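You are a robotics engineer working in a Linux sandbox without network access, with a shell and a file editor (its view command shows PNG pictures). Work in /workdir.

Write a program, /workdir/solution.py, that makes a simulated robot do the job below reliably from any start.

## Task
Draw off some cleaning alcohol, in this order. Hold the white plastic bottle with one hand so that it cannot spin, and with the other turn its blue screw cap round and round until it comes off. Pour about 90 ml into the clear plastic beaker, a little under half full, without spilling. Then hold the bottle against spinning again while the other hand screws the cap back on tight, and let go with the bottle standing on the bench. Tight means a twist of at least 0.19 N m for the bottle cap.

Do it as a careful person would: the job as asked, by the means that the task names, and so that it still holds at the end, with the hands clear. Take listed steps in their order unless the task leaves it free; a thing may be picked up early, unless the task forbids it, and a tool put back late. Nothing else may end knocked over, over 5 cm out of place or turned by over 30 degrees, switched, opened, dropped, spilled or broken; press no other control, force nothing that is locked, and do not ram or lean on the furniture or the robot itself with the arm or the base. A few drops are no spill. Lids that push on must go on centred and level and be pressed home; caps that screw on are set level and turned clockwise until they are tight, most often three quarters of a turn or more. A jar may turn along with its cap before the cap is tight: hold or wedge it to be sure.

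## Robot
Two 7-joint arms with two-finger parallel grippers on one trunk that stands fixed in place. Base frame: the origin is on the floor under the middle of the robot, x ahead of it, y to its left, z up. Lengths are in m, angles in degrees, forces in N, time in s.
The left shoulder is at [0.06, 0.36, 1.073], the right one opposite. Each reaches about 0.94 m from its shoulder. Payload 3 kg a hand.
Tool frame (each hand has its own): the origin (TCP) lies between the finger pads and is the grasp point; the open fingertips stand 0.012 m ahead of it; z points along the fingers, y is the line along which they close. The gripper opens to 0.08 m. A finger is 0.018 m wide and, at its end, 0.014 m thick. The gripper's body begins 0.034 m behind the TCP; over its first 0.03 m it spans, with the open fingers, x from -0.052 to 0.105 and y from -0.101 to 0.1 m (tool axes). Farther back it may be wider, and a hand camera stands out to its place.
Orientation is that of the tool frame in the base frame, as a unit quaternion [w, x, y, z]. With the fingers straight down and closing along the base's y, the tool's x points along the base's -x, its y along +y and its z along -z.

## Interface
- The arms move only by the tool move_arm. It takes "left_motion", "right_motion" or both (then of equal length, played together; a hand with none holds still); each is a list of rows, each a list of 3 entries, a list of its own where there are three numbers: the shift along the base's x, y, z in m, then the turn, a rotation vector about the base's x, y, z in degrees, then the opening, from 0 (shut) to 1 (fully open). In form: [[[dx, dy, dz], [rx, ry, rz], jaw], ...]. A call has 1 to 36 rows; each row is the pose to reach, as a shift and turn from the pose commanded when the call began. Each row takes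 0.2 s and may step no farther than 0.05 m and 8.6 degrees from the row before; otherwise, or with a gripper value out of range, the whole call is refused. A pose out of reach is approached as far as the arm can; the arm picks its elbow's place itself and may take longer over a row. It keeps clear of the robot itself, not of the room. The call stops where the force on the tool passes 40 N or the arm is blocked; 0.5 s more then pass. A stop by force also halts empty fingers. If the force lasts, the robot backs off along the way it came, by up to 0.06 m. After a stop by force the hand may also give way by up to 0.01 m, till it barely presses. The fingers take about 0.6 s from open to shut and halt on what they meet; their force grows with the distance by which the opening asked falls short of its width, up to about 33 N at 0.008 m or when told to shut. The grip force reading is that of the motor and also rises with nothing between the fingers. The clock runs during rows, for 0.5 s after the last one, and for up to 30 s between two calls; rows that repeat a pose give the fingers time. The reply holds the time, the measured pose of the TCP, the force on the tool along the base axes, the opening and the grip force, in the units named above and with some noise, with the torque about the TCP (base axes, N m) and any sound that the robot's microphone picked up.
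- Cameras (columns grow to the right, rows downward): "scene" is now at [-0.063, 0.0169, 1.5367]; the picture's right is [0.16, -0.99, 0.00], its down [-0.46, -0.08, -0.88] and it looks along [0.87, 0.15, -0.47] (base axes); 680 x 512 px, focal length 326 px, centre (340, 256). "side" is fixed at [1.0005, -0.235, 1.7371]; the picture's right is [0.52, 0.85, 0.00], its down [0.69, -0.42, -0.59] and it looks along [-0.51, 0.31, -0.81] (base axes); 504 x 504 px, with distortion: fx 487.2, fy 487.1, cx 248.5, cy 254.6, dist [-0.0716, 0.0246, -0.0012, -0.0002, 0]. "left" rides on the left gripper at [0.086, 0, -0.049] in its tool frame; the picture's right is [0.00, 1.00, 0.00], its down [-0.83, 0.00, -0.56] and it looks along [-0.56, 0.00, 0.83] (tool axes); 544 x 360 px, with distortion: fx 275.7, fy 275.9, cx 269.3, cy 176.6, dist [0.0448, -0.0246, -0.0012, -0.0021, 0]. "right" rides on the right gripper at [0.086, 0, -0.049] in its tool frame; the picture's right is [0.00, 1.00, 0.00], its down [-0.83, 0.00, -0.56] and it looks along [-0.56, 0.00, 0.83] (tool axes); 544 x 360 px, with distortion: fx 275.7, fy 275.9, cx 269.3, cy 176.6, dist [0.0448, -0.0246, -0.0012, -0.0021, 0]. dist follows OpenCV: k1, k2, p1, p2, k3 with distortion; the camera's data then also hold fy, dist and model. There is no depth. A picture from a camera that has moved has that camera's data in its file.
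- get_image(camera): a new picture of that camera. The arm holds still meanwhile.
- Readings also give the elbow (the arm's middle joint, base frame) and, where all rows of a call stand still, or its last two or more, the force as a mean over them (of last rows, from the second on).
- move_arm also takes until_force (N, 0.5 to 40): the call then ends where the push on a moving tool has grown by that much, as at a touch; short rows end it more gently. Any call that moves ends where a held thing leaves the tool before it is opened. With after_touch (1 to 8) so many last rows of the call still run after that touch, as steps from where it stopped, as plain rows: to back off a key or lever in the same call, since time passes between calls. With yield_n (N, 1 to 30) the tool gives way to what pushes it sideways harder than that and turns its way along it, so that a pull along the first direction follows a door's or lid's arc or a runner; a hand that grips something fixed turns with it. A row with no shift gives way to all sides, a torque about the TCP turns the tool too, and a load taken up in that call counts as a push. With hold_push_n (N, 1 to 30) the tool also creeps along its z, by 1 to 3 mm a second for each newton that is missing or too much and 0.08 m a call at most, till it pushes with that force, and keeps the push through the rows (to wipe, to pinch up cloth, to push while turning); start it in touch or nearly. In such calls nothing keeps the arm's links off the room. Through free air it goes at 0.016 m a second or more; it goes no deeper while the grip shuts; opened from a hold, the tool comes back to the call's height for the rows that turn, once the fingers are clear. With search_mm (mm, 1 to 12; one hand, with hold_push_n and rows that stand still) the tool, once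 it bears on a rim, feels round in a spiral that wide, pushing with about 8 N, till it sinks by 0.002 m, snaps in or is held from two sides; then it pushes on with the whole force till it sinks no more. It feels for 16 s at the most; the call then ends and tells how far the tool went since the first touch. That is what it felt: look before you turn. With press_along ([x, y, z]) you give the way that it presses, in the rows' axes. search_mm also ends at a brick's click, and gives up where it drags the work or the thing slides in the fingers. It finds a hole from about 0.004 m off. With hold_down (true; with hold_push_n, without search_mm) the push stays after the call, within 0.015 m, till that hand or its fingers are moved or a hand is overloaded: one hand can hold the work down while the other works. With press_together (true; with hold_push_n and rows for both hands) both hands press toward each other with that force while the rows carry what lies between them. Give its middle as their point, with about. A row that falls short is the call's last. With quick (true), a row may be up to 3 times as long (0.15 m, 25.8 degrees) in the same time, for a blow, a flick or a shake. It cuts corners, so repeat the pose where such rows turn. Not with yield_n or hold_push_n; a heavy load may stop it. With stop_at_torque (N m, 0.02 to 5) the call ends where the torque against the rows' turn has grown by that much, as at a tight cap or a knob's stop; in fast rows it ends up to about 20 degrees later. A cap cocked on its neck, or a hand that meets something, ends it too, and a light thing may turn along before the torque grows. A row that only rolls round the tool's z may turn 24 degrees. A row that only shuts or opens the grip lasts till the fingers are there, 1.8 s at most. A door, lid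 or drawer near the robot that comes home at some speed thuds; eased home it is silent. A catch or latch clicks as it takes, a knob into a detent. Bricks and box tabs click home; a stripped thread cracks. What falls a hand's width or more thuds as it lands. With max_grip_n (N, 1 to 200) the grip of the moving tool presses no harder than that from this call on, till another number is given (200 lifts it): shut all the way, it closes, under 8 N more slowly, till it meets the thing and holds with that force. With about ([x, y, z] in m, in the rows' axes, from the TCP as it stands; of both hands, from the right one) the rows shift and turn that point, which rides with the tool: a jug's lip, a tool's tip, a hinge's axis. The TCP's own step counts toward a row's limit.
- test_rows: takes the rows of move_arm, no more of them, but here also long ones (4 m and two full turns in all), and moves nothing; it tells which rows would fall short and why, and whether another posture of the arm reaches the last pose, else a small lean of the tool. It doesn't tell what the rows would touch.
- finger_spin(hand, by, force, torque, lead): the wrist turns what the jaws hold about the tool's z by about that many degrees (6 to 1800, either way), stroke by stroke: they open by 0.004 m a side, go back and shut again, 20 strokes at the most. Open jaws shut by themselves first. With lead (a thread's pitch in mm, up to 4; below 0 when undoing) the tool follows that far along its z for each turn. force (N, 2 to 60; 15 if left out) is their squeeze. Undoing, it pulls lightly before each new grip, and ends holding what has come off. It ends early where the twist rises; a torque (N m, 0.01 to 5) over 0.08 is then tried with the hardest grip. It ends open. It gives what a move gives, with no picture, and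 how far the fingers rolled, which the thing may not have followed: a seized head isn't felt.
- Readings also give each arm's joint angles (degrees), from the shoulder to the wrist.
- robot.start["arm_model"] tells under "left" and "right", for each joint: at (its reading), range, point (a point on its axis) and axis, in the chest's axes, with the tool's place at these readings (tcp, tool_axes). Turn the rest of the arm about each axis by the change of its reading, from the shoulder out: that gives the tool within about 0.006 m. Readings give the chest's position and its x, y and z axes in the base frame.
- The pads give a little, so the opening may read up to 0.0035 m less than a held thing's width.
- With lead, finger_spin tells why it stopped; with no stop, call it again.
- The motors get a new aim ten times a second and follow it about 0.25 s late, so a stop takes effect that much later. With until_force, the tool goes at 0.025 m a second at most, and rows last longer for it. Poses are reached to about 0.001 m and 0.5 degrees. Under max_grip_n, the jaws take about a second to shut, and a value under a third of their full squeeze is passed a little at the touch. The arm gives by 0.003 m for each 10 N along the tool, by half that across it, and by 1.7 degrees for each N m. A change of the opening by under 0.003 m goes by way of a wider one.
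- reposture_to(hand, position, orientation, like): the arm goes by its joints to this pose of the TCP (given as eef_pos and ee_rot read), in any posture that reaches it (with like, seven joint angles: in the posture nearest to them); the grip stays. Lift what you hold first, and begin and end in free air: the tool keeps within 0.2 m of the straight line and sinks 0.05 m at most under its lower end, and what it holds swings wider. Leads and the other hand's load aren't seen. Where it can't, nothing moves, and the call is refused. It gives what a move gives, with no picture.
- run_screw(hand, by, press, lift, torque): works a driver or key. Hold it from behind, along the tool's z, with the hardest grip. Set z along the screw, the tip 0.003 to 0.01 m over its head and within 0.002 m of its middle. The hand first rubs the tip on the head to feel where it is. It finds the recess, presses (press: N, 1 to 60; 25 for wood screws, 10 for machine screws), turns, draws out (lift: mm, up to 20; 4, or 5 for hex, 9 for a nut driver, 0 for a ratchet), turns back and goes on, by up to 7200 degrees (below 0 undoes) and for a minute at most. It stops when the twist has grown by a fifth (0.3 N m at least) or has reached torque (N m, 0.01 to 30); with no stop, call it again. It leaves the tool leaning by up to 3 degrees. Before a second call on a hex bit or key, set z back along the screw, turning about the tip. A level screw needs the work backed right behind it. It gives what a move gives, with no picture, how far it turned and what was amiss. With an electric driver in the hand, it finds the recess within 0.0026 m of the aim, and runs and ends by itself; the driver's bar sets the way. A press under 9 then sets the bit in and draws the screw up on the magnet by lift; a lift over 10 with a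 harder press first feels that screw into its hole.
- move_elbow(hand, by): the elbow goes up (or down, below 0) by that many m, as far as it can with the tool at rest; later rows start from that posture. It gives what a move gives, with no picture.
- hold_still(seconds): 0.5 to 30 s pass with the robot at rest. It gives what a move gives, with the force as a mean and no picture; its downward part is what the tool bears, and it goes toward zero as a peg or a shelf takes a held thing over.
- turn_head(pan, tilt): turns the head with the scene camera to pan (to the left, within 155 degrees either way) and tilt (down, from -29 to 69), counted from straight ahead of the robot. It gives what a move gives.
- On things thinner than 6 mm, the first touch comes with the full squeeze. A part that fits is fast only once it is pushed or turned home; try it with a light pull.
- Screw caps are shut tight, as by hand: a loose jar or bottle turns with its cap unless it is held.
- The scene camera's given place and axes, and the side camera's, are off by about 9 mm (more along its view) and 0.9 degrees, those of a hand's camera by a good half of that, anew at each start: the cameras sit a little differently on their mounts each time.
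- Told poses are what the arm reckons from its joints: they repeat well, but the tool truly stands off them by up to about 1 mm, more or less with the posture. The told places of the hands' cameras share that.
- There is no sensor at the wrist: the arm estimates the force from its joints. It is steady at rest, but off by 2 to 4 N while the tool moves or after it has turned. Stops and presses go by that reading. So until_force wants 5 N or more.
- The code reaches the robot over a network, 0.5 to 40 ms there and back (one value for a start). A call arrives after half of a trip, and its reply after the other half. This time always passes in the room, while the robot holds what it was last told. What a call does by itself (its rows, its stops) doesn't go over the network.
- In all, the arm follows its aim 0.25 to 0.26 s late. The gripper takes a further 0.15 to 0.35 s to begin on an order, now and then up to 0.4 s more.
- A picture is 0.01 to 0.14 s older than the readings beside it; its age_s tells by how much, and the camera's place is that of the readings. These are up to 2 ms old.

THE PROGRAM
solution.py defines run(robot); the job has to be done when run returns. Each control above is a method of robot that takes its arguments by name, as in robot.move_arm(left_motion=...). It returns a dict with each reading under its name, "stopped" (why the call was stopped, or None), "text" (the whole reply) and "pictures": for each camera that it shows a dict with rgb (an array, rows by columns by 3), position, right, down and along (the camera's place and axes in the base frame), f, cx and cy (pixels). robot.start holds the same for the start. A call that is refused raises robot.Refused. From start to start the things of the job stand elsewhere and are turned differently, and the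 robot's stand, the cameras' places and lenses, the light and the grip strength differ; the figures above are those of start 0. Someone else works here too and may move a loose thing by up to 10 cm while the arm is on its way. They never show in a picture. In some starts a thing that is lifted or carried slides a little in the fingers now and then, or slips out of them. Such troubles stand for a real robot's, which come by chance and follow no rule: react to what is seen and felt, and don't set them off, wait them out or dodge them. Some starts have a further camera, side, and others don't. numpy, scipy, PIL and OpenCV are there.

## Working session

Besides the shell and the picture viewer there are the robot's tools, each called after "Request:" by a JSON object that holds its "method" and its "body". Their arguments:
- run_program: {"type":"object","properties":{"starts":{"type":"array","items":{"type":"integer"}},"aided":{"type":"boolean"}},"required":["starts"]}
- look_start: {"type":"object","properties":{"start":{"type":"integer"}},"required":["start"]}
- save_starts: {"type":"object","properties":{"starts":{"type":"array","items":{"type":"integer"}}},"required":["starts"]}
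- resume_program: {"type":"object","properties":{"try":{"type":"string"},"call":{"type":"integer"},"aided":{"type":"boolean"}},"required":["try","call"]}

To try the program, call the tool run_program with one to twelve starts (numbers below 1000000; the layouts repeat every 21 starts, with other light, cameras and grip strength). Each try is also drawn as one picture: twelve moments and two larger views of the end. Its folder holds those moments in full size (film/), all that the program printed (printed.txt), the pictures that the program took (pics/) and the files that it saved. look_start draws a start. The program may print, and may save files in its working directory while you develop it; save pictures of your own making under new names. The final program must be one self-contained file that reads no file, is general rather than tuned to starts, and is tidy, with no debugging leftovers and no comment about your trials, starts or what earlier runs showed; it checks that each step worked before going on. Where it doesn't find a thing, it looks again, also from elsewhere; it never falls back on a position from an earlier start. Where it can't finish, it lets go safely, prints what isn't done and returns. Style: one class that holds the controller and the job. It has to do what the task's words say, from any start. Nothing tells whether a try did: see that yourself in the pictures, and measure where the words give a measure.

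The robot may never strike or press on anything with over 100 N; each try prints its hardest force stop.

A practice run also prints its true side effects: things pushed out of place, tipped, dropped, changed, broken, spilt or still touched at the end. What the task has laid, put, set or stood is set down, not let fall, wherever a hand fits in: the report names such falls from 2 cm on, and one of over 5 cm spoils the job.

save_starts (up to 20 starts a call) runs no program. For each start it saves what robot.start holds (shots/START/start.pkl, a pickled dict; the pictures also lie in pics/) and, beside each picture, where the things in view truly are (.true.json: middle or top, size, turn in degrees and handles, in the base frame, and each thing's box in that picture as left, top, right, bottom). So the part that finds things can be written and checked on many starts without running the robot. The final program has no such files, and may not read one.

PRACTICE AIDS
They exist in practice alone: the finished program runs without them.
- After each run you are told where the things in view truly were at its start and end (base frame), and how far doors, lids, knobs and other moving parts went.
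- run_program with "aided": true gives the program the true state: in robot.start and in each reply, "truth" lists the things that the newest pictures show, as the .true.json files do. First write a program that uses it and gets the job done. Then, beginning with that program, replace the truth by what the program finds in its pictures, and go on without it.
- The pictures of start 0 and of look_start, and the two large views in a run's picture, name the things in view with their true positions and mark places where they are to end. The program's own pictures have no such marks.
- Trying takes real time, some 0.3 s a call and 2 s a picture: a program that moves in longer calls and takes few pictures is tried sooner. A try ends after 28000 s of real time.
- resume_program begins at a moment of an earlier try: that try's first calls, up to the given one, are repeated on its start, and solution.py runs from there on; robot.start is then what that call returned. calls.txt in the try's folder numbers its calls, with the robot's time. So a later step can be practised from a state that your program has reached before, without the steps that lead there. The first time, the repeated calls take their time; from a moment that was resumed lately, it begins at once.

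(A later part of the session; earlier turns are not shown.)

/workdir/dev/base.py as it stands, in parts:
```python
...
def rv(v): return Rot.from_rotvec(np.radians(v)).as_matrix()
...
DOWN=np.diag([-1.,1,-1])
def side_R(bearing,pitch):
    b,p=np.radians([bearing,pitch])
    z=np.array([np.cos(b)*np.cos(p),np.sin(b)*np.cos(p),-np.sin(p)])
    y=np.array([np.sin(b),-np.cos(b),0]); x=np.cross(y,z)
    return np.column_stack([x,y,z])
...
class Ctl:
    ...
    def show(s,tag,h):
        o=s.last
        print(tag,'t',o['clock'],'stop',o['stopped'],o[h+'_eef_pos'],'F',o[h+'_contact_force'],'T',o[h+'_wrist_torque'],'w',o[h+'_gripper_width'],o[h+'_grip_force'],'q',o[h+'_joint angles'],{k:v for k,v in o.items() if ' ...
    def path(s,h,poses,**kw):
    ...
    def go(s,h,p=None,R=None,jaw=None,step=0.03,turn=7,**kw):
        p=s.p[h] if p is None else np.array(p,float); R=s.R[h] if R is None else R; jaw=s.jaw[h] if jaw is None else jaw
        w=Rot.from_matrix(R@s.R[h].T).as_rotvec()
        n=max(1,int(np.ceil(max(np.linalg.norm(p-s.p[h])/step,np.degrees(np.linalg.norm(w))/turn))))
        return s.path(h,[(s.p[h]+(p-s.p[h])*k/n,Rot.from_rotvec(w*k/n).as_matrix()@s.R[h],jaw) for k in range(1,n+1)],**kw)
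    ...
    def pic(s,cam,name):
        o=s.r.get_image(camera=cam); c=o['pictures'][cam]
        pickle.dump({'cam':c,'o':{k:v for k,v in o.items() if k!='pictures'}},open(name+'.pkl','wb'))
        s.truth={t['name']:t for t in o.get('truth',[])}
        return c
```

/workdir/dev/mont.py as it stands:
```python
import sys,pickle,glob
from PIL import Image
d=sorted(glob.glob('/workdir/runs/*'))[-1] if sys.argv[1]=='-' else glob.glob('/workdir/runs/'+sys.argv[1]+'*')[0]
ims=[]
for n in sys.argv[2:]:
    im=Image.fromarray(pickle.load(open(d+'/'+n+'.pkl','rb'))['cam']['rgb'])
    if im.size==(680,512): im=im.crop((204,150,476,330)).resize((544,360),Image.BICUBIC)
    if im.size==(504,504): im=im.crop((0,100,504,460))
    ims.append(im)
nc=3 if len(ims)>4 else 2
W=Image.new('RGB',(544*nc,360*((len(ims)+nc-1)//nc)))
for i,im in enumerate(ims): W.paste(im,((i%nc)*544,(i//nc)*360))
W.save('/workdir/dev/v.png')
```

```bash
cd /workdir; grep -v 'beaker' runs/004*/printed.txt | cut -c1-220 | head -40; python3 dev/mont.py - l0 l1 l2 l4 r0 r1 r2 s2 l5
```

```text
pre t 5.5 stop None [0.6158, 0.1358, 1.114] F [-1.6, -0.8, 1.9] T [0.37, -0.15, -0.23] w 0.08 0.0 q [11.8, 2.6, -5.1, 131.2, 109.4, 71.0, 43.0] {}
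pre t 7.2 stop None [0.6222, 0.1168, 0.9649] F [-0.2, -0.3, 2.2] T [0.29, 0.0, -0.17] w 0.08 0.1 q [11.2, 22.0, -3.5, 128.2, 115.3, 77.4, 27.2] {}
pre t 8.2 stop None [0.6394, 0.0702, 0.9641] F [0.1, -0.7, 2.2] T [0.45, -0.13, -0.16] w 0.08 0.0 q [13.9, 25.1, -0.8, 122.8, 119.1, 73.2, 27.8] {}
at t 9.9 stop None [0.6561, 0.0222, 0.9643] F [1.0, 0.3, 1.1] T [0.33, 0.11, -0.41] w 0.08 0.1 q [18.0, 28.7, 0.0, 116.6, 122.7, 69.2, 28.6] {}
shut t 11.6 stop None [0.6562, 0.0223, 0.9645] F [1.1, -1.2, 1.3] T [0.28, 0.12, -0.3] w 0.0559 42.4 q [18.0, 28.7, 0.0, 116.6, 122.7, 69.2, 28.7] {'left_mean force': [0.83, -1.01, 1.31], 'right_mean force': [0.25, -0.86
r t 15.3 stop None [0.6571, 0.0216, 1.1523] F [-0.1, 3.5, 3.5] T [-0.41, -0.06, -0.33] w 0.08 0.0 q [18.5, 31.9, 21.7, 63.3, -11.5, 86.5, -72.3] {}
r t 16.5 stop None [0.6571, 0.0219, 1.0824] F [0.2, 2.6, 4.3] T [-0.47, 0.1, -0.05] w 0.0481 0.1 q [17.0, 31.2, 21.5, 74.9, -11.5, 75.9, -71.6] {}
r t 18.3 stop None [0.6568, 0.0224, 1.0492] F [0.8, -0.5, 0.3] T [0.1, 0.03, -0.18] w 0.0481 0.1 q [16.8, 31.9, 21.3, 78.7, -11.8, 71.5, -71.2] {}
shut t 19.7 stop None [0.6565, 0.0224, 1.0492] F [0.2, -1.0, 0.2] T [0.2, 0.2, -0.2] w 0.0304 43.5 q [16.7, 31.8, 21.3, 78.8, -11.8, 71.4, -71.2] {'left_mean force': [0.87, -0.94, 1.71], 'right_mean force': [0.57, -0.77,
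    t 19.7 stop None [0.6563, 0.0223, 0.9645] F [1.1, -0.5, 1.6] T [0.23, 0.03, -0.33] w 0.0559 43.0 q [18.0, 28.7, 0.0, 116.6, 122.7, 69.2, 28.8] {'left_mean force': [0.87, -0.94, 1.71], 'right_mean force': [0.57, -0.77
     {'name': 'isopropanol bottle', 'centre': [0.656, 0.022, 0.976], 'size': [0.058, 0.058, 0.148], 'yaw': -173.0, 'tilt': 0, 'foot_top_z': [0.902, 1.05]}
     {'name': 'bottle cap', 'centre': [0.657, 0.022, 1.046], 'size': [0.032, 0.032, 0.016], 'yaw': -173.0, 'tilt': 0, 'foot_top_z': [1.037, 1.054]}
turn t 20.4 stop None [0.6566, 0.0223, 1.0492] F [1.1, 1.3, 0.6] T [0.17, 0.25, -0.42] w 0.0304 43.1 q [16.2, 31.9, 22.0, 78.9, -12.2, 71.3, -75.2] {}
     {'name': 'isopropanol bottle', 'centre': [0.657, 0.022, 0.976], 'size': [0.058, 0.058, 0.148], 'yaw': -172.0, 'tilt': 0, 'foot_top_z': [0.902, 1.05]}
     {'name': 'bottle cap', 'centre': [0.657, 0.022, 1.046], 'size': [0.032, 0.032, 0.016], 'yaw': -169.0, 'tilt': 0, 'foot_top_z': [1.038, 1.054]}
turn t 21.1 stop None [0.6569, 0.0223, 1.0493] F [0.1, 1.2, 0.6] T [0.0, 0.15, -0.42] w 0.0304 42.3 q [15.6, 32.2, 22.8, 78.6, -12.6, 71.7, -80.3] {}
     {'name': 'isopropanol bottle', 'centre': [0.657, 0.022, 0.976], 'size': [0.058, 0.058, 0.148], 'yaw': -172.0, 'tilt': 0, 'foot_top_z': [0.902, 1.05]}
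     {'name': 'bottle cap', 'centre': [0.657, 0.022, 1.046], 'size': [0.032, 0.032, 0.016], 'yaw': -163.0, 'tilt': 0, 'foot_top_z': [1.038, 1.054]}
turn t 21.9 stop None [0.6566, 0.0224, 1.0493] F [0.6, 1.6, 0.0] T [-0.09, 0.12, -0.24] w 0.0304 42.7 q [15.1, 32.2, 23.6, 78.8, -13.0, 71.5, -85.3] {}
     {'name': 'isopropanol bottle', 'centre': [0.657, 0.022, 0.976], 'size': [0.058, 0.058, 0.148], 'yaw': -172.0, 'tilt': 0, 'foot_top_z': [0.902, 1.05]}
     {'name': 'bottle cap', 'centre': [0.657, 0.022, 1.046], 'size': [0.032, 0.032, 0.016], 'yaw': -158.0, 'tilt': 0, 'foot_top_z': [1.038, 1.054]}
turn t 22.6 stop None [0.6564, 0.0224, 1.0494] F [0.5, 0.3, -0.2] T [0.13, 0.12, -0.2] w 0.0304 43.0 q [14.5, 32.2, 24.4, 78.9, -13.5, 71.5, -89.9] {}
     {'name': 'isopropanol bottle', 'centre': [0.657, 0.022, 0.976], 'size': [0.058, 0.058, 0.148], 'yaw': -172.0, 'tilt': 0, 'foot_top_z': [0.902, 1.05]}
     {'name': 'bottle cap', 'centre': [0.657, 0.022, 1.046], 'size': [0.032, 0.032, 0.016], 'yaw': -153.0, 'tilt': 0, 'foot_top_z': [1.038, 1.054]}
turn t 23.3 stop None [0.6564, 0.0223, 1.0494] F [0.1, 0.2, -0.6] T [0.08, 0.08, -0.06] w 0.0304 43.1 q [13.9, 32.3, 25.2, 78.9, -13.9, 71.5, -94.9] {}
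     {'name': 'isopropanol bottle', 'centre': [0.657, 0.022, 0.976], 'size': [0.058, 0.058, 0.148], 'yaw': -173.0, 'tilt': 0, 'foot_top_z': [0.902, 1.05]}
     {'name': 'bottle cap', 'centre': [0.657, 0.022, 1.046], 'size': [0.032, 0.032, 0.016], 'yaw': -148.0, 'tilt': 0, 'foot_top_z': [1.038, 1.054]}
turn t 24.0 stop None [0.6565, 0.0223, 1.0495] F [-0.7, -0.6, -0.3] T [0.23, 0.11, -0.18] w 0.0304 42.7 q [13.4, 32.6, 25.9, 78.8, -14.3, 71.7, -99.7] {}
     {'name': 'isopropanol bottle', 'centre': [0.657, 0.022, 0.976], 'size': [0.058, 0.058, 0.148], 'yaw': -173.0, 'tilt': 0, 'foot_top_z': [0.902, 1.05]}
     {'name': 'bottle cap', 'centre': [0.657, 0.022, 1.046], 'size': [0.032, 0.032, 0.016], 'yaw': -143.0, 'tilt': 0, 'foot_top_z': [1.038, 1.054]}
back t 26.6 stop None [0.6567, 0.0226, 1.0493] F [2.1, 0.5, -1.2] T [-0.03, 0.29, -0.27] w 0.0445 0.0 q [16.7, 31.9, 21.4, 78.8, -11.6, 71.4, -71.2] {}
clock: 50.4
left_eef_pos: [0.6562, 0.0223, 0.9644]
left_ee_rot: [0.404, 0.581, -0.406, 0.579]
left_contact_force: [-0.9, -1.8, 0.8]
left_wrist_torque: [0.31, -0.18, -0.17]
left_gripper_width: 0.0559
left_grip_force: 42.5
left_joint angles: [18.0, 28.7, 0.1, 116.6, 122.7, 69.2, 28.7]
left_elbow: [0.273, 0.291, 1.3111]
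```

View /workdir/dev/v.png

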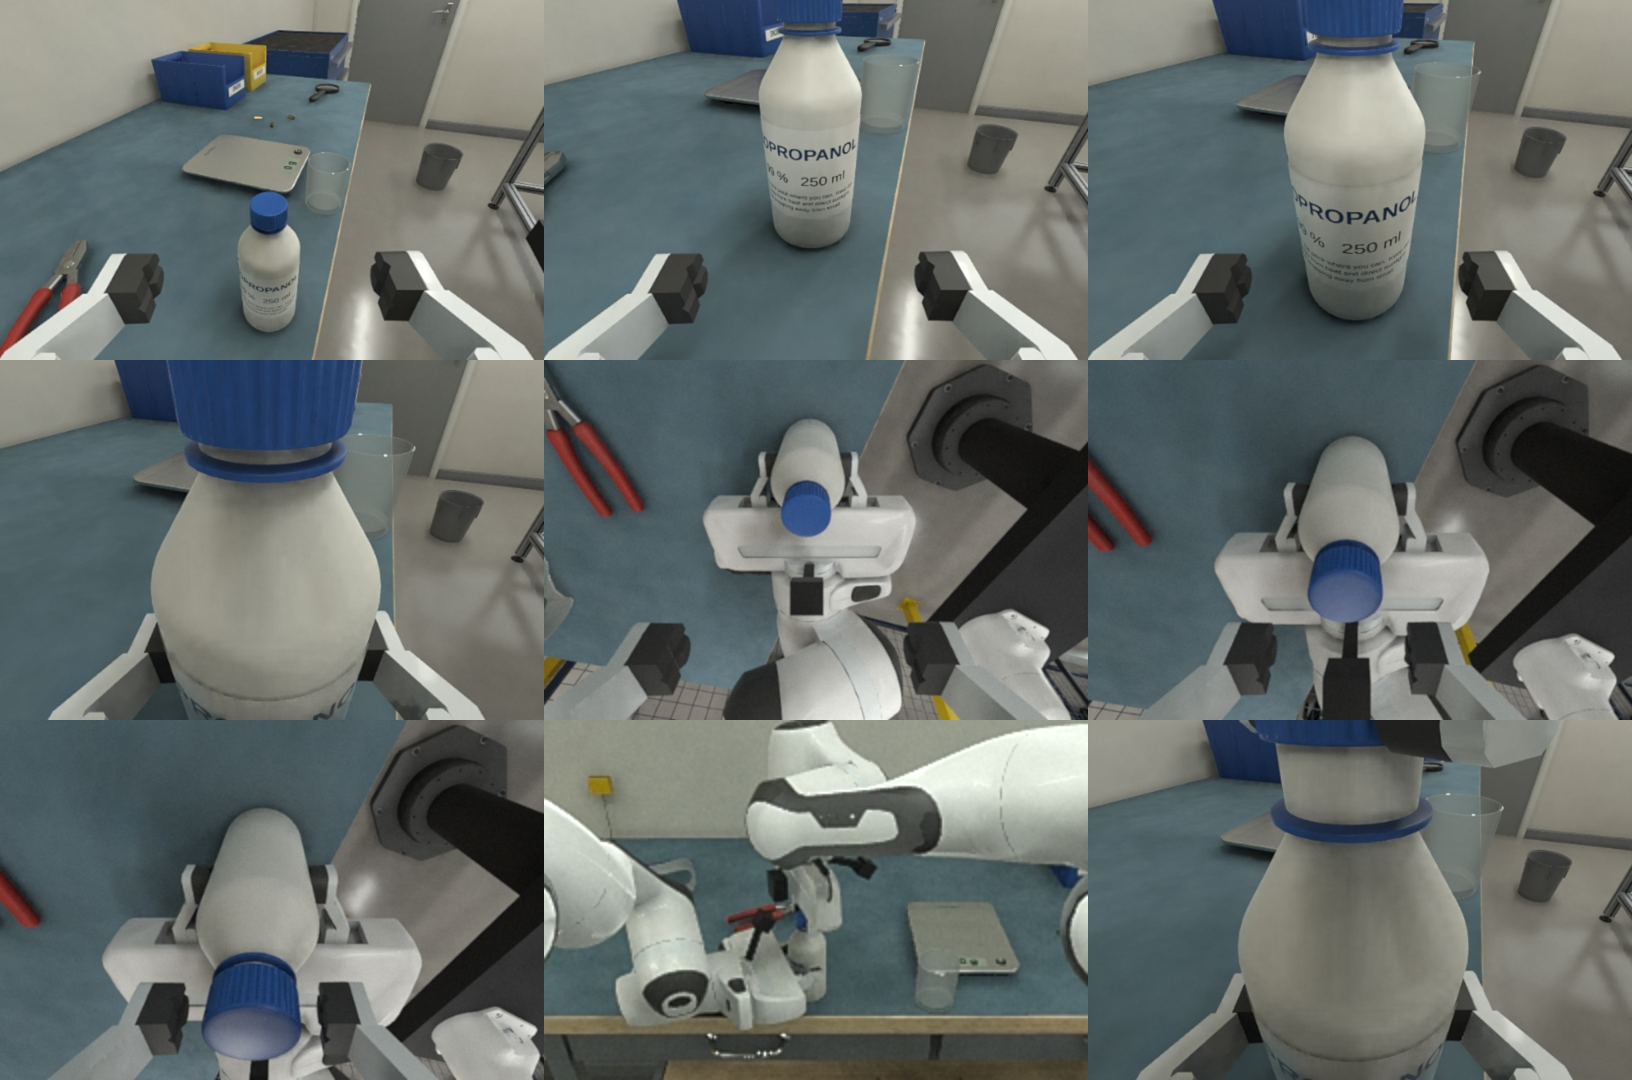

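```bash
cd /workdir; cat > dev/e3.py <<'E'
def tr(c,tag=''):
    for t in c.last.get('truth',[]):
        if t['name'] in('isopropanol bottle','plastic beaker'): print('   ',tag,{k:v for k,v in t.items() if k not in('box','size','foot_top_z')})
def run(robot):
    c=Ctl(robot); print('arm_model' in robot.start)
    up=np.array([0,0,1.])
    k=np.array([0.634,-0.181,0.902])
    c.go('right',c.p['right']+up*0.05,step=0.01); c.pic('left','l0'); c.pic('right','r0')
    c.go('right',[0.62,-0.15,1.25],DOWN)
    # watch pose
    c.go('right',[0.66,-0.42,1.03],rv([0,0,80])@rv([0,-25,0])@DOWN); c.show('watch','right'); c.pic('right','r1')
    robot.turn_head(pan=-12,tilt=38)
    c.go('left',c.p['left']+up*0.06); c.show('lift','left')
    b=np.radians(-45); z=np.array([np.cos(b),np.sin(b),0]); d=np.array([np.sin(b),-np.cos(b),0])
    def pose(t,back=0.008):
        sp=30*min(1,t/50)
        Rb=rv(z*t)@side_R(-45,0)
        lip=k-back*d+up*(0.105+max(0,70-t)/70*0.10)
        tcp=lip-Rb@np.array([0.086,0.013,0.001])
        return tcp,rv(-Rb[:,0]*sp)@Rb,0
    c.go('left',*pose(0,0.06))
    c.path('left',[pose(t,0.06-0.052*t/40) for t in np.arange(4,41,4)])
    c.last=robot.hold_still(seconds=3); c.show('40','left')
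    for t in np.arange(44,85,2):
        c.path('left',[pose(t-1),pose(t)])
        c.last=robot.hold_still(seconds=3); print(t,c.last['left_mean force'],c.last['left_wrist_torque'],c.last['left_joint angles'],[l for l in c.last['text'].split('\n') if not l.startswith(('left','right','chest','head'))])
        c.pic('right','p%d'%t); 
        if t%8==4: tr(c); c.pic('scene','s%d'%t); c.pic('left','l%d'%t)
    c.path('left',[pose(t) for t in np.arange(80,31,-4)]+[pose(36),pose(40)])
    c.last=robot.hold_still(seconds=3); c.show('40','left'); c.pic('right','r2')
E
cat dev/base.py dev/e3.py > solution.py
```

```text
(no output)
```

Request:
{"method": "resume_program", "body": {"try": "runs/004_start12", "call": 31, "aided": true}}

```text
start 12: the program crashed; ended at 127 s after 59 calls; force stops 0; side effects: ipa bottle tipped; ipa bottle is still touched; ipa bottle/cap is still touched; picture: runs/005_start12/film.png
truly, at the start (base frame, m): isopropanol bottle middle [0.657, 0.022, 0.976], turned -172.0 degrees; plastic beaker middle [0.634, -0.181, 0.942], turned -112.0 degrees; bottle cap middle [0.657, 0.022, 1.045], turned -172.0 degrees; parts scale tare button middle [0.712, -0.305, 0.921], slid to -0.0 (shut 0.0, open 0.002); parts scale middle [0.798, -0.25, 0.911], turned -90.0 degrees; brass spacer middle [0.821, -0.45, 0.906], turned 15.0 degrees
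truly, at the end (base frame, m): isopropanol bottle middle [0.692, -0.121, 0.994], turned 163.0 degrees; plastic beaker middle [0.634, -0.181, 0.942], turned -112.0 degrees; bottle cap middle [0.644, -0.031, 1.143], turned -163.0 degrees; parts scale middle [0.798, -0.25, 0.911], turned -90.0 degrees; pliers middle [0.878, 0.095, 0.91], turned -60.0 degrees; left rework bench drawer middle [0.796, 0.129, 0.778], slid to 0.0 (shut 0.0, open 0.415)
truly, parts that move: parts scale tare button slides from 0 (shut) to 2 (open) mm: -0 at the start, -0 to -0 on the way, -0 at the end; left rework bench drawer slides from 0 (shut) to 415 (open) mm: 0 at the start, 0 to 0 on the way, 0 at the end
ck: 90.4', 'the left wrist leant on something, up to 14 N']
     {'name': 'isopropanol bottle', 'centre': [0.689, -0.125, 0.997], 'yaw': 168.0, 'tilt': 52}
     {'name': 'plastic beaker', 'centre': [0.634, -0.181, 0.942], 'yaw': -112.0, 'tilt': 0}
54 [-0.6, -1.05, -2.2] [0.08, -0.06, -0.14] [-5.8, 74.6, 77.5, 62.5, 134.4, -22.0, -75.4] ['clock: 94.8', 'stops so far: 1']
56 [-0.58, -0.47, -1.99] [0.06, -0.13, 0.01] [-5.7, 74.7, 77.6, 62.5, 134.2, -22.0, -75.3] ['clock: 99.4', 'stops so far: 2']
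58 [-1.29, -1.22, -1.67] [-0.09, -0.13, -0.07] [-4.0, 68.7, 68.6, 62.8, 144.2, -19.2, -82.2] ['clock: 104.3', 'the left wrist leant on something, up to 10 N', 'stops so far: 2']
60 [-0.76, -1.72, -1.61] [0.0, -0.03, -0.09] [-4.0, 68.8, 68.7, 62.8, 144.1, -19.2, -82.2] ['clock: 108.6', 'stops so far: 3']
     {'name': 'isopropanol bottle', 'centre': [0.691, -0.122, 0.995], 'yaw': 164.0, 'tilt': 58}
     {'name': 'plastic beaker', 'centre': [0.634, -0.181, 0.942], 'yaw': -112.0, 'tilt': 0}
62 [-1.27, -1.05, -1.86] [0.07, -0.08, -0.03] [-4.0, 68.9, 68.7, 62.8, 144.0, -19.2, -82.1] ['clock: 113.4', 'stops so far: 4']
64 [-0.27, -0.76, -1.88] [0.01, -0.12, -0.24] [-4.0, 69.0, 68.8, 62.7, 143.8, -19.2, -82.0] ['clock: 118.1', 'stops so far: 5']
66 [-1.15, -0.78, -1.89] [0.22, -0.06, -0.14] [-3.7, 67.9, 67.6, 63.1, 143.7, -18.9, -81.4] ['clock: 122.4', 'the left wrist leant on something, up to 8 N', 'stops so far: 5']
68 [0.02, -0.61, -2.13] [0.08, 0.06, -0.23] [-3.7, 68.1, 67.9, 63.1, 143.2, -19.0, -81.7] ['clock: 127.2', 'stops so far: 6']
     {'name': 'isopropanol bottle', 'centre': [0.692, -0.121, 0.994], 'yaw': 163.0, 'tilt': 59}
     {'name': 'plastic beaker', 'centre': [0.634, -0.181, 0.942], 'yaw': -112.0, 'tilt': 0}
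Traceback (most recent call last):
  File "solution.py", line 105, in run
    c.path('left',[pose(t-1),pose(t)])
    ~~~~~~^^^^^^^^^^^^^^^^^^^^^^^^^^^^
  File "solution.py", line 63, in path
    s.last=s.r.move_arm(**{h+'_motion':rows},**kw)
           ~~~~~~~~~~~~^^^^^^^^^^^^^^^^^^^^^^^^^^^
Refused: row 1 steps farther than a row can; nothing moved
```

```bash
cd /workdir; cat runs/005*/printed.txt | cut -c1-220 | head -14; python3 dev/mont.py - l0 r0 r1 s44 l52 s68
```

```text
True
watch t 54.7 stop None [0.6472, -0.0229, 1.143] F [1.6, -0.4, -1.3] T [0.18, 0.09, -0.15] w 0.0306 41.7 q [-12.4, 81.2, 118.4, 71.9, -90.0, 119.7, -208.5] {}
lift t 57.0 stop None [0.6565, 0.0219, 1.0235] F [0.0, -2.9, -1.5] T [0.23, -0.07, -0.09] w 0.0559 42.7 q [18.0, 21.7, 0.6, 117.8, 121.0, 65.7, 33.7] {}
40 t 67.2 stop None [0.6853, -0.1287, 0.9926] F [0.3, -1.1, -1.5] T [0.2, -0.1, -0.27] w 0.0559 42.6 q [-11.5, 73.3, 78.2, 75.8, 125.2, -8.8, -53.7] {'left_mean force': [0.47, -0.65, -1.73], 'right_mean force': [-0.09, -
44 [-0.74, -1.3, -1.03] [0.21, 0.02, -0.08] [-10.1, 76.6, 81.5, 70.9, 125.8, -15.5, -62.2] ['clock: 72.0', 'the left wrist leant on something, up to 5 N']
     {'name': 'isopropanol bottle', 'centre': [0.682, -0.132, 1.0], 'yaw': 176.0, 'tilt': 44}
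     {'name': 'plastic beaker', 'centre': [0.634, -0.181, 0.942], 'yaw': -112.0, 'tilt': 0}
46 [-1.02, -1.19, -1.81] [0.19, -0.01, -0.06] [-9.2, 77.1, 82.2, 69.1, 124.3, -18.2, -63.1] ['clock: 76.7', 'the left wrist leant on something, up to 11 N']
48 [-0.85, -1.01, -2.12] [-0.02, -0.18, -0.09] [-6.9, 75.7, 78.6, 64.1, 136.4, -20.0, -75.1] ['clock: 81.5', 'the left wrist leant on something, up to 5 N']
50 [-0.43, -1.61, -0.86] [0.19, -0.04, -0.15] [-5.6, 76.0, 79.1, 61.5, 135.1, -23.0, -76.0] ['clock: 86.0', 'the left wrist leant on something, up to 7 N']
52 [0.01, -1.4, -1.67] [0.12, 0.07, -0.24] [-5.8, 74.5, 77.5, 62.5, 134.5, -22.0, -75.5] ['clock: 90.4', 'the left wrist leant on something, up to 14 N']
     {'name': 'isopropanol bottle', 'centre': [0.689, -0.125, 0.997], 'yaw': 168.0, 'tilt': 52}
     {'name': 'plastic beaker', 'centre': [0.634, -0.181, 0.942], 'yaw': -112.0, 'tilt': 0}
54 [-0.6, -1.05, -2.2] [0.08, -0.06, -0.14] [-5.8, 74.6, 77.5, 62.5, 134.4, -22.0, -75.4] ['clock: 94.8', 'stops so far: 1']
```

View /workdir/dev/v.png

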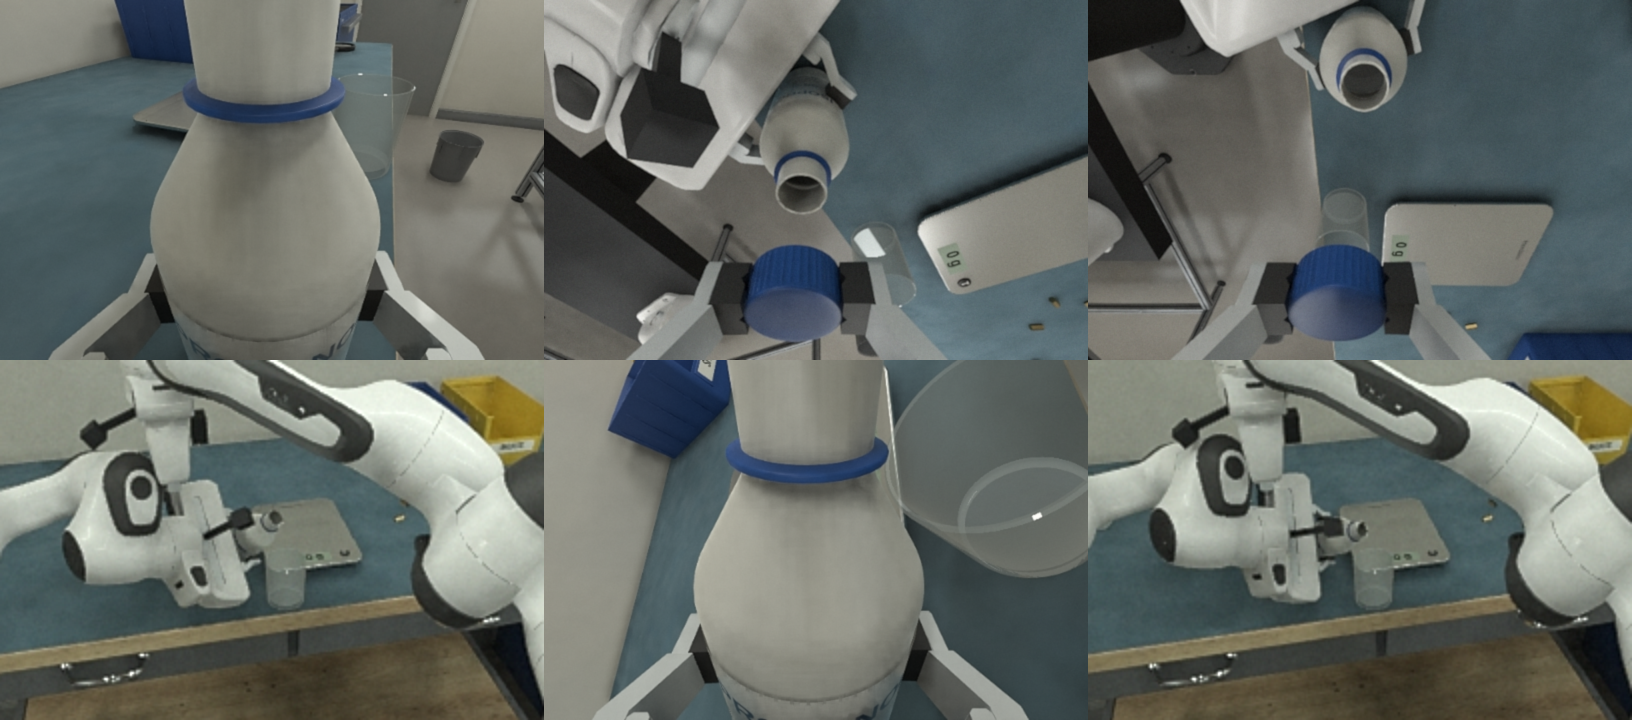

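```bash
cd /workdir; python3 - <<'E'
s=open('dev/e3.py').read()
s=s.replace("""    c.go('right',[0.62,-0.15,1.25],DOWN)
""","""    c.go('right',[0.62,-0.15,1.25],rv([0,0,-120])@c.R['right']); c.go('right',[0.6,-0.3,1.25],DOWN); c.show('r','right')
""").replace("; c.pic('left','l0'); c.pic('right','r0')","")
s=s.replace("c.go('right',[0.66,-0.42,1.03],rv([0,0,80])@rv([0,-25,0])@DOWN)","c.go('right',[0.56,-0.29,0.99],rv([0,0,55])@rv([0,-25,0])@DOWN)")
a=s.index("    def pose"); b=s.index("    c.go('left',*pose(0")
s=s[:a]+'''    def pose(t,back=0.008):
        sp=25*min(1,t/50)
        rho=np.degrees(np.arccos(np.cos(np.radians(t))/np.cos(np.radians(sp))))
        R=side_R(-45,sp)@rv([0,0,rho]); a=R[:,0]
        R1=side_R(-45,25*min(1,max(t,1)/50))@rv([0,0,max(rho,0.866)]); d=R1[:,0]*[1,1,0]; d/=np.linalg.norm(d)
        low=d*np.cos(np.radians(t))-up*np.sin(np.radians(t))
        lip=k-back*d+up*(0.11+max(0,70-t)/70*0.10)
        return lip-0.013*low-R@np.array([0.086,0,0.001]),R,0
'''+s[b:]
open('dev/e3.py','w').write(s)
E
cat dev/base.py dev/e3.py > solution.py
```

```text
(no output)
```

Request:
{"method": "resume_program", "body": {"try": "runs/004_start12", "call": 31, "aided": true}}

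```text
start 12: the program ran to its end; ended at 174 s after 88 calls; force stops 0; side effects: ipa bottle tipped; ipa bottle is still touched; ipa bottle/cap is still touched; picture: runs/006_start12/film.png
truly, at the start (base frame, m): isopropanol bottle middle [0.657, 0.022, 0.976], turned -172.0 degrees; plastic beaker middle [0.634, -0.181, 0.942], turned -112.0 degrees; bottle cap middle [0.657, 0.022, 1.045], turned -172.0 degrees; parts scale tare button middle [0.712, -0.305, 0.921], slid to -0.0 (shut 0.0, open 0.002); parts scale middle [0.798, -0.25, 0.911], turned -90.0 degrees; brass spacer middle [0.821, -0.45, 0.906], turned 15.0 degrees
truly, at the end (base frame, m): isopropanol bottle middle [0.656, -0.112, 1.006], turned -165.0 degrees; plastic beaker middle [0.634, -0.181, 0.942], turned -112.0 degrees; bottle cap middle [0.561, -0.289, 0.987], turned -22.0 degrees; parts scale tare button middle [0.712, -0.305, 0.921], slid to -0.0 (shut 0.0, open 0.002); parts scale middle [0.798, -0.25, 0.911], turned -90.0 degrees; pliers middle [0.878, 0.095, 0.91], turned -60.0 degrees; brass spacer middle [0.821, -0.45, 0.906], turned 15.0 degrees; left rework bench drawer middle [0.796, 0.129, 0.778], slid to 0.0 (shut 0.0, open 0.415); right rework bench drawer middle [0.796, -0.529, 0.778], slid to 0.0 (shut 0.0, open 0.415)
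truly, parts that move: parts scale tare button slides from 0 (shut) to 2 (open) mm: -0 at the start, -0 to -0 on the way, -0 at the end; left rework bench drawer slides from 0 (shut) to 415 (open) mm: 0 at the start, 0 to 0 on the way, 0 at the end; right rework bench drawer slides from 0 (shut) to 415 (open) mm: 0 at the start, 0 to 0 on the way, 0 at the end
 5.6, -29.2] ['clock: 104.5']
58 [-1.4, -0.79, -2.64] [-0.02, -0.2, -0.02] [26.4, 34.1, 14.7, 88.4, 145.4, 5.2, -29.9] ['clock: 109.0']
60 [-2.17, -0.72, -2.46] [-0.04, -0.22, 0.02] [26.7, 34.3, 14.3, 88.2, 144.3, 5.4, -30.8] ['clock: 113.4']
     {'name': 'isopropanol bottle', 'centre': [0.673, -0.105, 1.001], 'yaw': 177.0, 'tilt': 60}
     {'name': 'plastic beaker', 'centre': [0.634, -0.181, 0.942], 'yaw': -112.0, 'tilt': 0}
62 [-1.02, -0.48, -2.1] [-0.03, -0.15, -0.18] [27.8, 34.5, 13.1, 87.8, 144.0, 5.2, -32.5] ['clock: 117.9']
64 [-2.0, -0.13, -2.44] [0.1, -0.12, -0.08] [27.8, 34.7, 13.1, 87.4, 142.5, 5.3, -33.0] ['clock: 122.4']
66 [-0.84, -0.2, -2.08] [-0.01, -0.08, -0.19] [28.8, 34.8, 11.9, 87.2, 142.3, 5.5, -34.7] ['clock: 126.8']
68 [-1.53, -0.21, -2.8] [0.07, -0.1, -0.07] [29.1, 35.1, 11.7, 86.8, 140.9, 5.2, -35.4] ['clock: 131.3']
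     {'name': 'isopropanol bottle', 'centre': [0.679, -0.106, 0.999], 'yaw': 167.0, 'tilt': 68}
     {'name': 'plastic beaker', 'centre': [0.634, -0.181, 0.942], 'yaw': -112.0, 'tilt': 0}
70 [-0.53, -1.21, -1.8] [0.04, 0.07, -0.03] [29.7, 35.4, 11.0, 86.3, 140.0, 5.1, -36.7] ['clock: 135.8']
72 [-0.58, -0.72, -1.97] [0.07, 0.04, -0.21] [29.7, 35.4, 11.2, 86.0, 138.5, 4.8, -37.0] ['clock: 140.3']
74 [-1.86, -0.75, -3.19] [-0.15, -0.29, 0.11] [30.4, 35.5, 10.5, 85.5, 137.6, 4.3, -38.2] ['clock: 144.8']
76 [-0.79, -0.82, -2.12] [0.0, -0.13, -0.11] [30.8, 35.4, 10.1, 85.4, 136.7, 4.6, -39.2] ['clock: 149.2']
     {'name': 'isopropanol bottle', 'centre': [0.685, -0.109, 1.007], 'yaw': 157.0, 'tilt': 76}
     {'name': 'plastic beaker', 'centre': [0.634, -0.181, 0.942], 'yaw': -112.0, 'tilt': 0}
78 [-0.62, -0.01, -2.12] [0.03, 0.03, -0.12] [30.7, 35.6, 10.5, 84.8, 134.7, 3.9, -39.2] ['clock: 153.7']
80 [-0.89, -1.46, -2.79] [0.12, 0.01, -0.01] [31.4, 35.5, 9.9, 84.6, 133.8, 3.9, -40.4] ['clock: 158.2']
82 [-0.61, -0.6, -2.14] [-0.07, -0.06, -0.08] [31.6, 35.6, 10.0, 84.1, 132.1, 3.2, -40.9] ['clock: 162.7']
84 [-1.1, -0.52, -3.04] [0.03, -0.16, -0.11] [32.2, 35.7, 9.4, 83.7, 131.2, 2.9, -41.9] ['clock: 167.2']
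     {'name': 'isopropanol bottle', 'centre': [0.69, -0.113, 1.017], 'yaw': 145.0, 'tilt': 84}
     {'name': 'plastic beaker', 'centre': [0.634, -0.181, 0.942], 'yaw': -112.0, 'tilt': 0}
40 t 174.4 stop None [0.6579, -0.1034, 0.9979] F [-1.5, -1.6, -1.3] T [0.13, 0.01, 0.02] w 0.0557 41.1 q [25.1, 31.2, 15.0, 94.3, 158.3, 13.6, -24.0] {'left_mean force': [-1.18, -1.43, -1.47], 'right_mean force': [1.48, -1.41, -3.86]}
```

```bash
cd /workdir; cat runs/006*/printed.txt | cut -c1-200 | head -22; python3 dev/mont.py - p56 p64 p68 p72 p76 p80 p84 l76 s76
```

```text
True
r t 60.5 stop None [0.5998, -0.2998, 1.2508] F [-0.4, -1.5, -4.2] T [0.26, -0.07, -0.15] w 0.0304 42.1 q [-10.5, -2.8, 16.3, 95.2, 0.9, 87.4, 5.4] {}
watch t 62.8 stop None [0.5596, -0.2904, 0.9906] F [2.0, -2.2, -3.5] T [0.58, -0.06, -0.05] w 0.0304 41.6 q [0.2, -5.8, 5.3, 142.6, 38.3, 32.3, -80.5] {}
lift t 65.1 stop None [0.6563, 0.0228, 1.0245] F [1.2, -1.9, -2.0] T [0.18, -0.1, -0.35] w 0.0559 42.5 q [17.9, 21.6, 0.6, 117.9, 120.9, 65.7, 33.8] {}
40 t 73.0 stop None [0.6578, -0.104, 0.9982] F [-1.3, -0.3, -2.3] T [-0.02, -0.1, -0.08] w 0.0557 41.8 q [22.6, 31.7, 17.9, 93.9, 159.4, 12.9, -26.6] {'left_mean force': [-1.26, -0.18, -1.61], 'right_
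44 [-1.74, -0.38, -1.16] [0.11, -0.06, -0.16] [25.1, 31.8, 15.3, 92.7, 156.4, 10.3, -26.1] ['clock: 77.5']
     {'name': 'isopropanol bottle', 'centre': [0.658, -0.109, 1.005], 'yaw': -168.0, 'tilt': 44}
     {'name': 'plastic beaker', 'centre': [0.634, -0.181, 0.942], 'yaw': -112.0, 'tilt': 0}
46 [-1.9, -1.05, -2.41] [-0.05, -0.25, 0.02] [24.5, 32.2, 16.2, 92.0, 153.7, 8.9, -25.6] ['clock: 82.0']
48 [-0.39, -0.29, -1.11] [0.09, 0.0, -0.09] [25.0, 32.5, 15.8, 91.1, 152.6, 7.4, -26.1] ['clock: 86.6']
50 [-1.09, -0.82, -2.24] [0.15, -0.06, -0.17] [24.9, 33.0, 16.4, 90.2, 150.4, 5.8, -26.1] ['clock: 91.1']
52 [-1.74, -0.3, -2.04] [0.11, -0.31, -0.1] [25.2, 33.1, 15.8, 90.0, 149.2, 5.9, -27.2] ['clock: 95.5']
     {'name': 'isopropanol bottle', 'centre': [0.664, -0.105, 1.003], 'yaw': -175.0, 'tilt': 52}
     {'name': 'plastic beaker', 'centre': [0.634, -0.181, 0.942], 'yaw': -112.0, 'tilt': 0}
54 [-1.21, -0.2, -2.09] [0.07, -0.23, -0.09] [25.6, 33.6, 15.6, 89.2, 147.9, 5.4, -27.9] ['clock: 100.0']
56 [-1.39, -0.32, -1.71] [-0.16, -0.15, -0.1] [26.2, 33.7, 14.8, 89.0, 147.0, 5.6, -29.2] ['clock: 104.5']
58 [-1.4, -0.79, -2.64] [-0.02, -0.2, -0.02] [26.4, 34.1, 14.7, 88.4, 145.4, 5.2, -29.9] ['clock: 109.0']
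60 [-2.17, -0.72, -2.46] [-0.04, -0.22, 0.02] [26.7, 34.3, 14.3, 88.2, 144.3, 5.4, -30.8] ['clock: 113.4']
     {'name': 'isopropanol bottle', 'centre': [0.673, -0.105, 1.001], 'yaw': 177.0, 'tilt': 60}
     {'name': 'plastic beaker', 'centre': [0.634, -0.181, 0.942], 'yaw': -112.0, 'tilt': 0}
62 [-1.02, -0.48, -2.1] [-0.03, -0.15, -0.18] [27.8, 34.5, 13.1, 87.8, 144.0, 5.2, -32.5] ['clock: 117.9']
64 [-2.0, -0.13, -2.44] [0.1, -0.12, -0.08] [27.8, 34.7, 13.1, 87.4, 142.5, 5.3, -33.0] ['clock: 122.4']
```

View /workdir/dev/v.png

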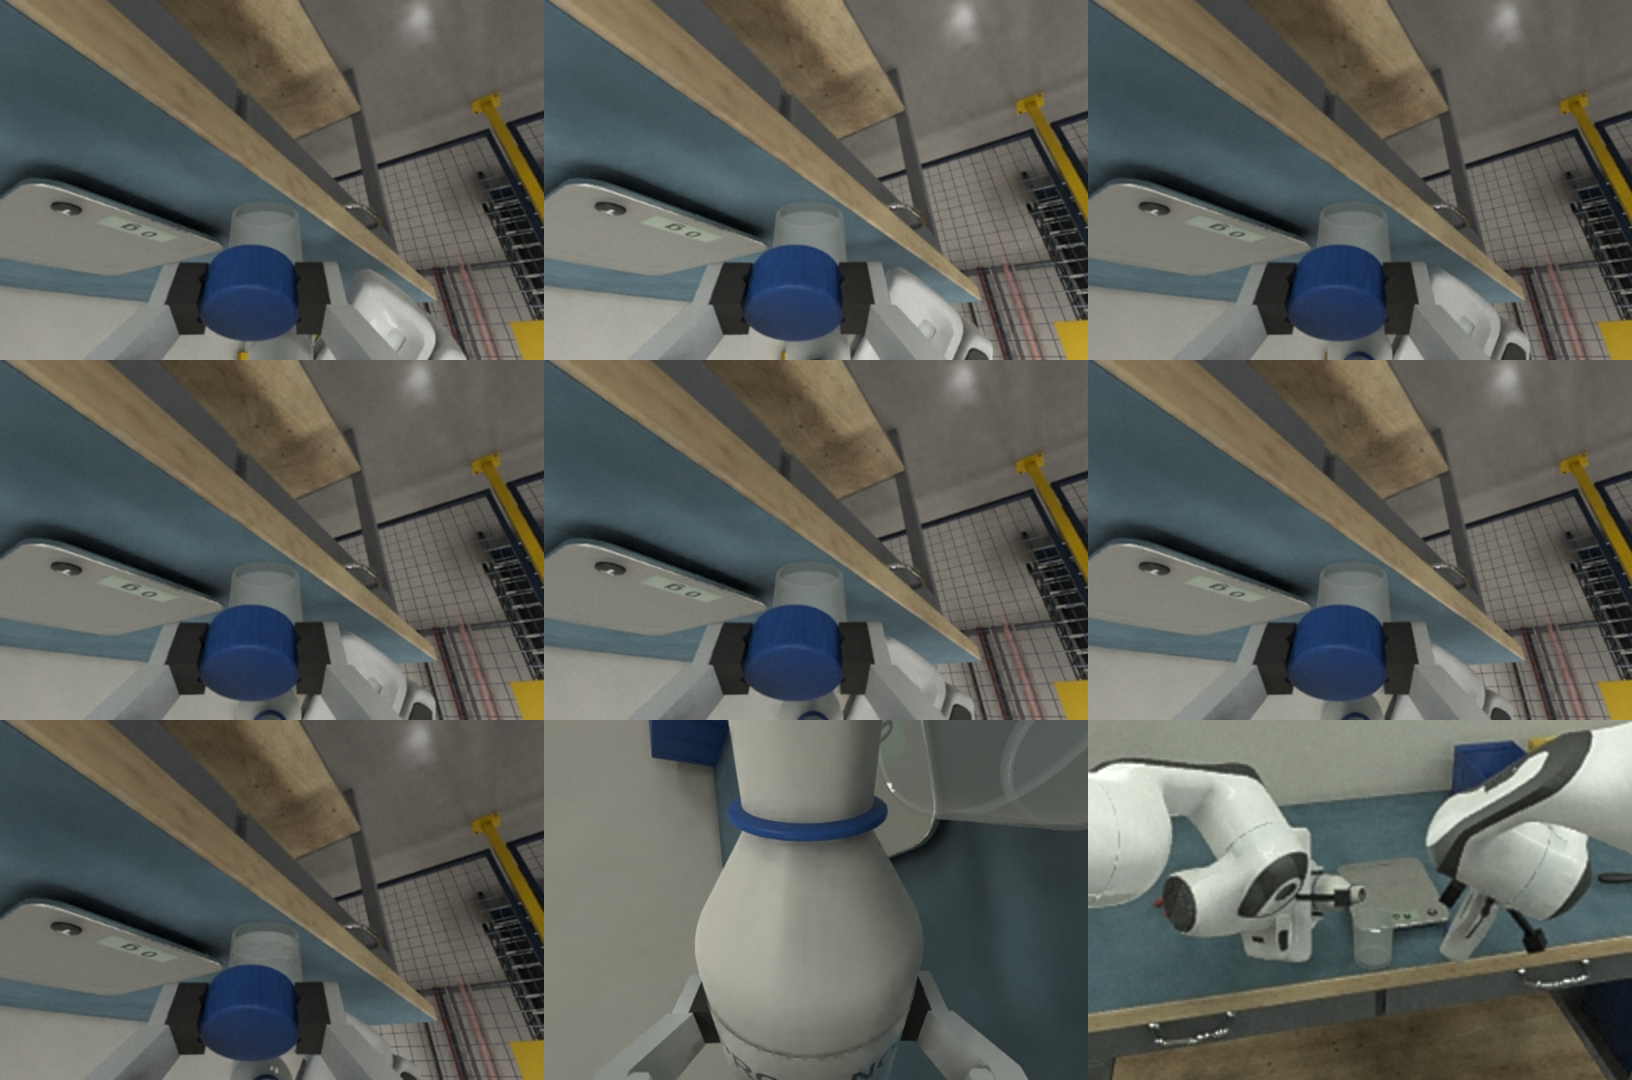

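```bash
cd /workdir; cat >> dev/base.py <<'E'
CAM=np.array([0.086,0,-0.049])
def look_pose(cam,target,off=0,flip=True):
    v=np.array(target,float)-cam; b=np.degrees(np.arctan2(v[1],v[0])); p=np.degrees(np.arctan2(-v[2],np.hypot(v[0],v[1])))
    R=side_R(b,p+34.25+off)@rv([0,0,180]) if flip else side_R(b,p-34.25-off)
    return cam-R@CAM,R
E
python3 - <<'E'
s=open('dev/e3.py').read()
a=s.index("    c.go('right',c.p['right']+up*0.05"); b=s.index("    def pose")
s=s[:a]+"""    c.go('right',*look_pose(k+[-0.07,-0.11,0.06],k+up*0.05,off=8)); c.show('watch','right')
"""+s[b:]
a=s.index("    c.go('left',*pose(0,0.06))")
s=s[:a]+"""    c.pic('right','p0')
    c.path('left',[pose(t) for t in np.arange(40,85,4)])
    for t in np.arange(85,97,1):
        c.path('left',[pose(t)])
        c.pic('right','q%d'%t); 
        c.last=robot.hold_still(seconds=3); print(t,c.last['left_mean force'],c.last['left_joint angles'],[l for l in c.last['text'].split('\\n') if not l.startswith(('left','right','chest','head'))])
        c.pic('right','p%d'%t); 
        if t%4==2: tr(c); c.pic('scene','s%d'%t); c.pic('left','l%d'%t); c.pic('side','d%d'%t)
    c.path('left',[pose(t) for t in np.arange(92,39,-4)])
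    c.last=robot.hold_still(seconds=3); c.show('40','left'); c.pic('right','r2')
"""
open('dev/e4.py','w').write(s)
E
cat dev/base.py dev/e4.py > solution.py
```

```text
(no output)
```

Request:
{"method": "resume_program", "body": {"try": "runs/006_start12", "call": 88, "aided": true}}

```text
start 12: the program crashed; ended at 133 s after 3 calls; force stops 0; side effects: ipa bottle tipped; ipa bottle is still touched; ipa bottle/cap is still touched; ipa bottle/cap does not stay where it was left; picture: runs/007_start12/film.png
truly, at the start (base frame, m): isopropanol bottle middle [0.657, 0.022, 0.976], turned -172.0 degrees; plastic beaker middle [0.634, -0.181, 0.942], turned -112.0 degrees; bottle cap middle [0.657, 0.022, 1.045], turned -172.0 degrees; parts scale tare button middle [0.712, -0.305, 0.921], slid to -0.0 (shut 0.0, open 0.002); parts scale middle [0.798, -0.25, 0.911], turned -90.0 degrees; brass spacer middle [0.821, -0.45, 0.906], turned 15.0 degrees
truly, at the end (base frame, m): isopropanol bottle middle [0.679, -0.107, 0.999], turned 167.0 degrees; plastic beaker middle [0.637, -0.178, 0.944], turned -112.0 degrees; bottle cap middle [0.617, -0.208, 0.987], turned -23.0 degrees; parts scale tare button middle [0.712, -0.305, 0.921], slid to -0.0 (shut 0.0, open 0.002); parts scale middle [0.798, -0.25, 0.911], turned -90.0 degrees; pliers middle [0.878, 0.095, 0.91], turned -60.0 degrees; brass spacer middle [0.821, -0.45, 0.906], turned 15.0 degrees; left rework bench drawer middle [0.796, 0.129, 0.778], slid to 0.0 (shut 0.0, open 0.415); right rework bench drawer middle [0.796, -0.529, 0.778], slid to 0.0 (shut 0.0, open 0.415)
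truly, parts that move: parts scale tare button slides from 0 (shut) to 2 (open) mm: -0 at the start, -0 to -0 on the way, -0 at the end; left rework bench drawer slides from 0 (shut) to 415 (open) mm: 0 at the start, 0 to 0 on the way, 0 at the end; right rework bench drawer slides from 0 (shut) to 415 (open) mm: 0 at the start, 0 to 0 on the way, 0 at the end
True
watch t 132.8 stop None [0.6155, -0.2109, 0.9895] F [-0.1, -6.3, 3.4] T [0.78, -0.2, 0.14] w 0.0306 41.8 q [4.6, 4.3, 7.8, 132.8, 74.6, 30.0, -108.6] {}
Traceback (most recent call last):
  File "solution.py", line 103, in run
    c.path('left',[pose(t) for t in np.arange(40,85,4)])
    ~~~~~~^^^^^^^^^^^^^^^^^^^^^^^^^^^^^^^^^^^^^^^^^^^^^^
  File "solution.py", line 63, in path
    s.last=s.r.move_arm(**{h+'_motion':rows},**kw)
           ~~~~~~~~~~~~^^^^^^^^^^^^^^^^^^^^^^^^^^^
Refused: row 1 steps farther than a row can; nothing moved
```

```bash
cd /workdir; python3 dev/mont.py - p0 q86 p86 p88 q90 p90 p94 l90 d90
```

```text
Traceback (most recent call last):
  File "/workdir/dev/mont.py", line 6, in <module>
    im=Image.fromarray(pickle.load(open(d+'/'+n+'.pkl','rb'))['cam']['rgb'])
                                   ~~~~^^^^^^^^^^^^^^^^^^^^^
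FileNotFoundError: [Errno 2] No such file or directory: '/workdir/runs/007_start12/q86.pkl'
```

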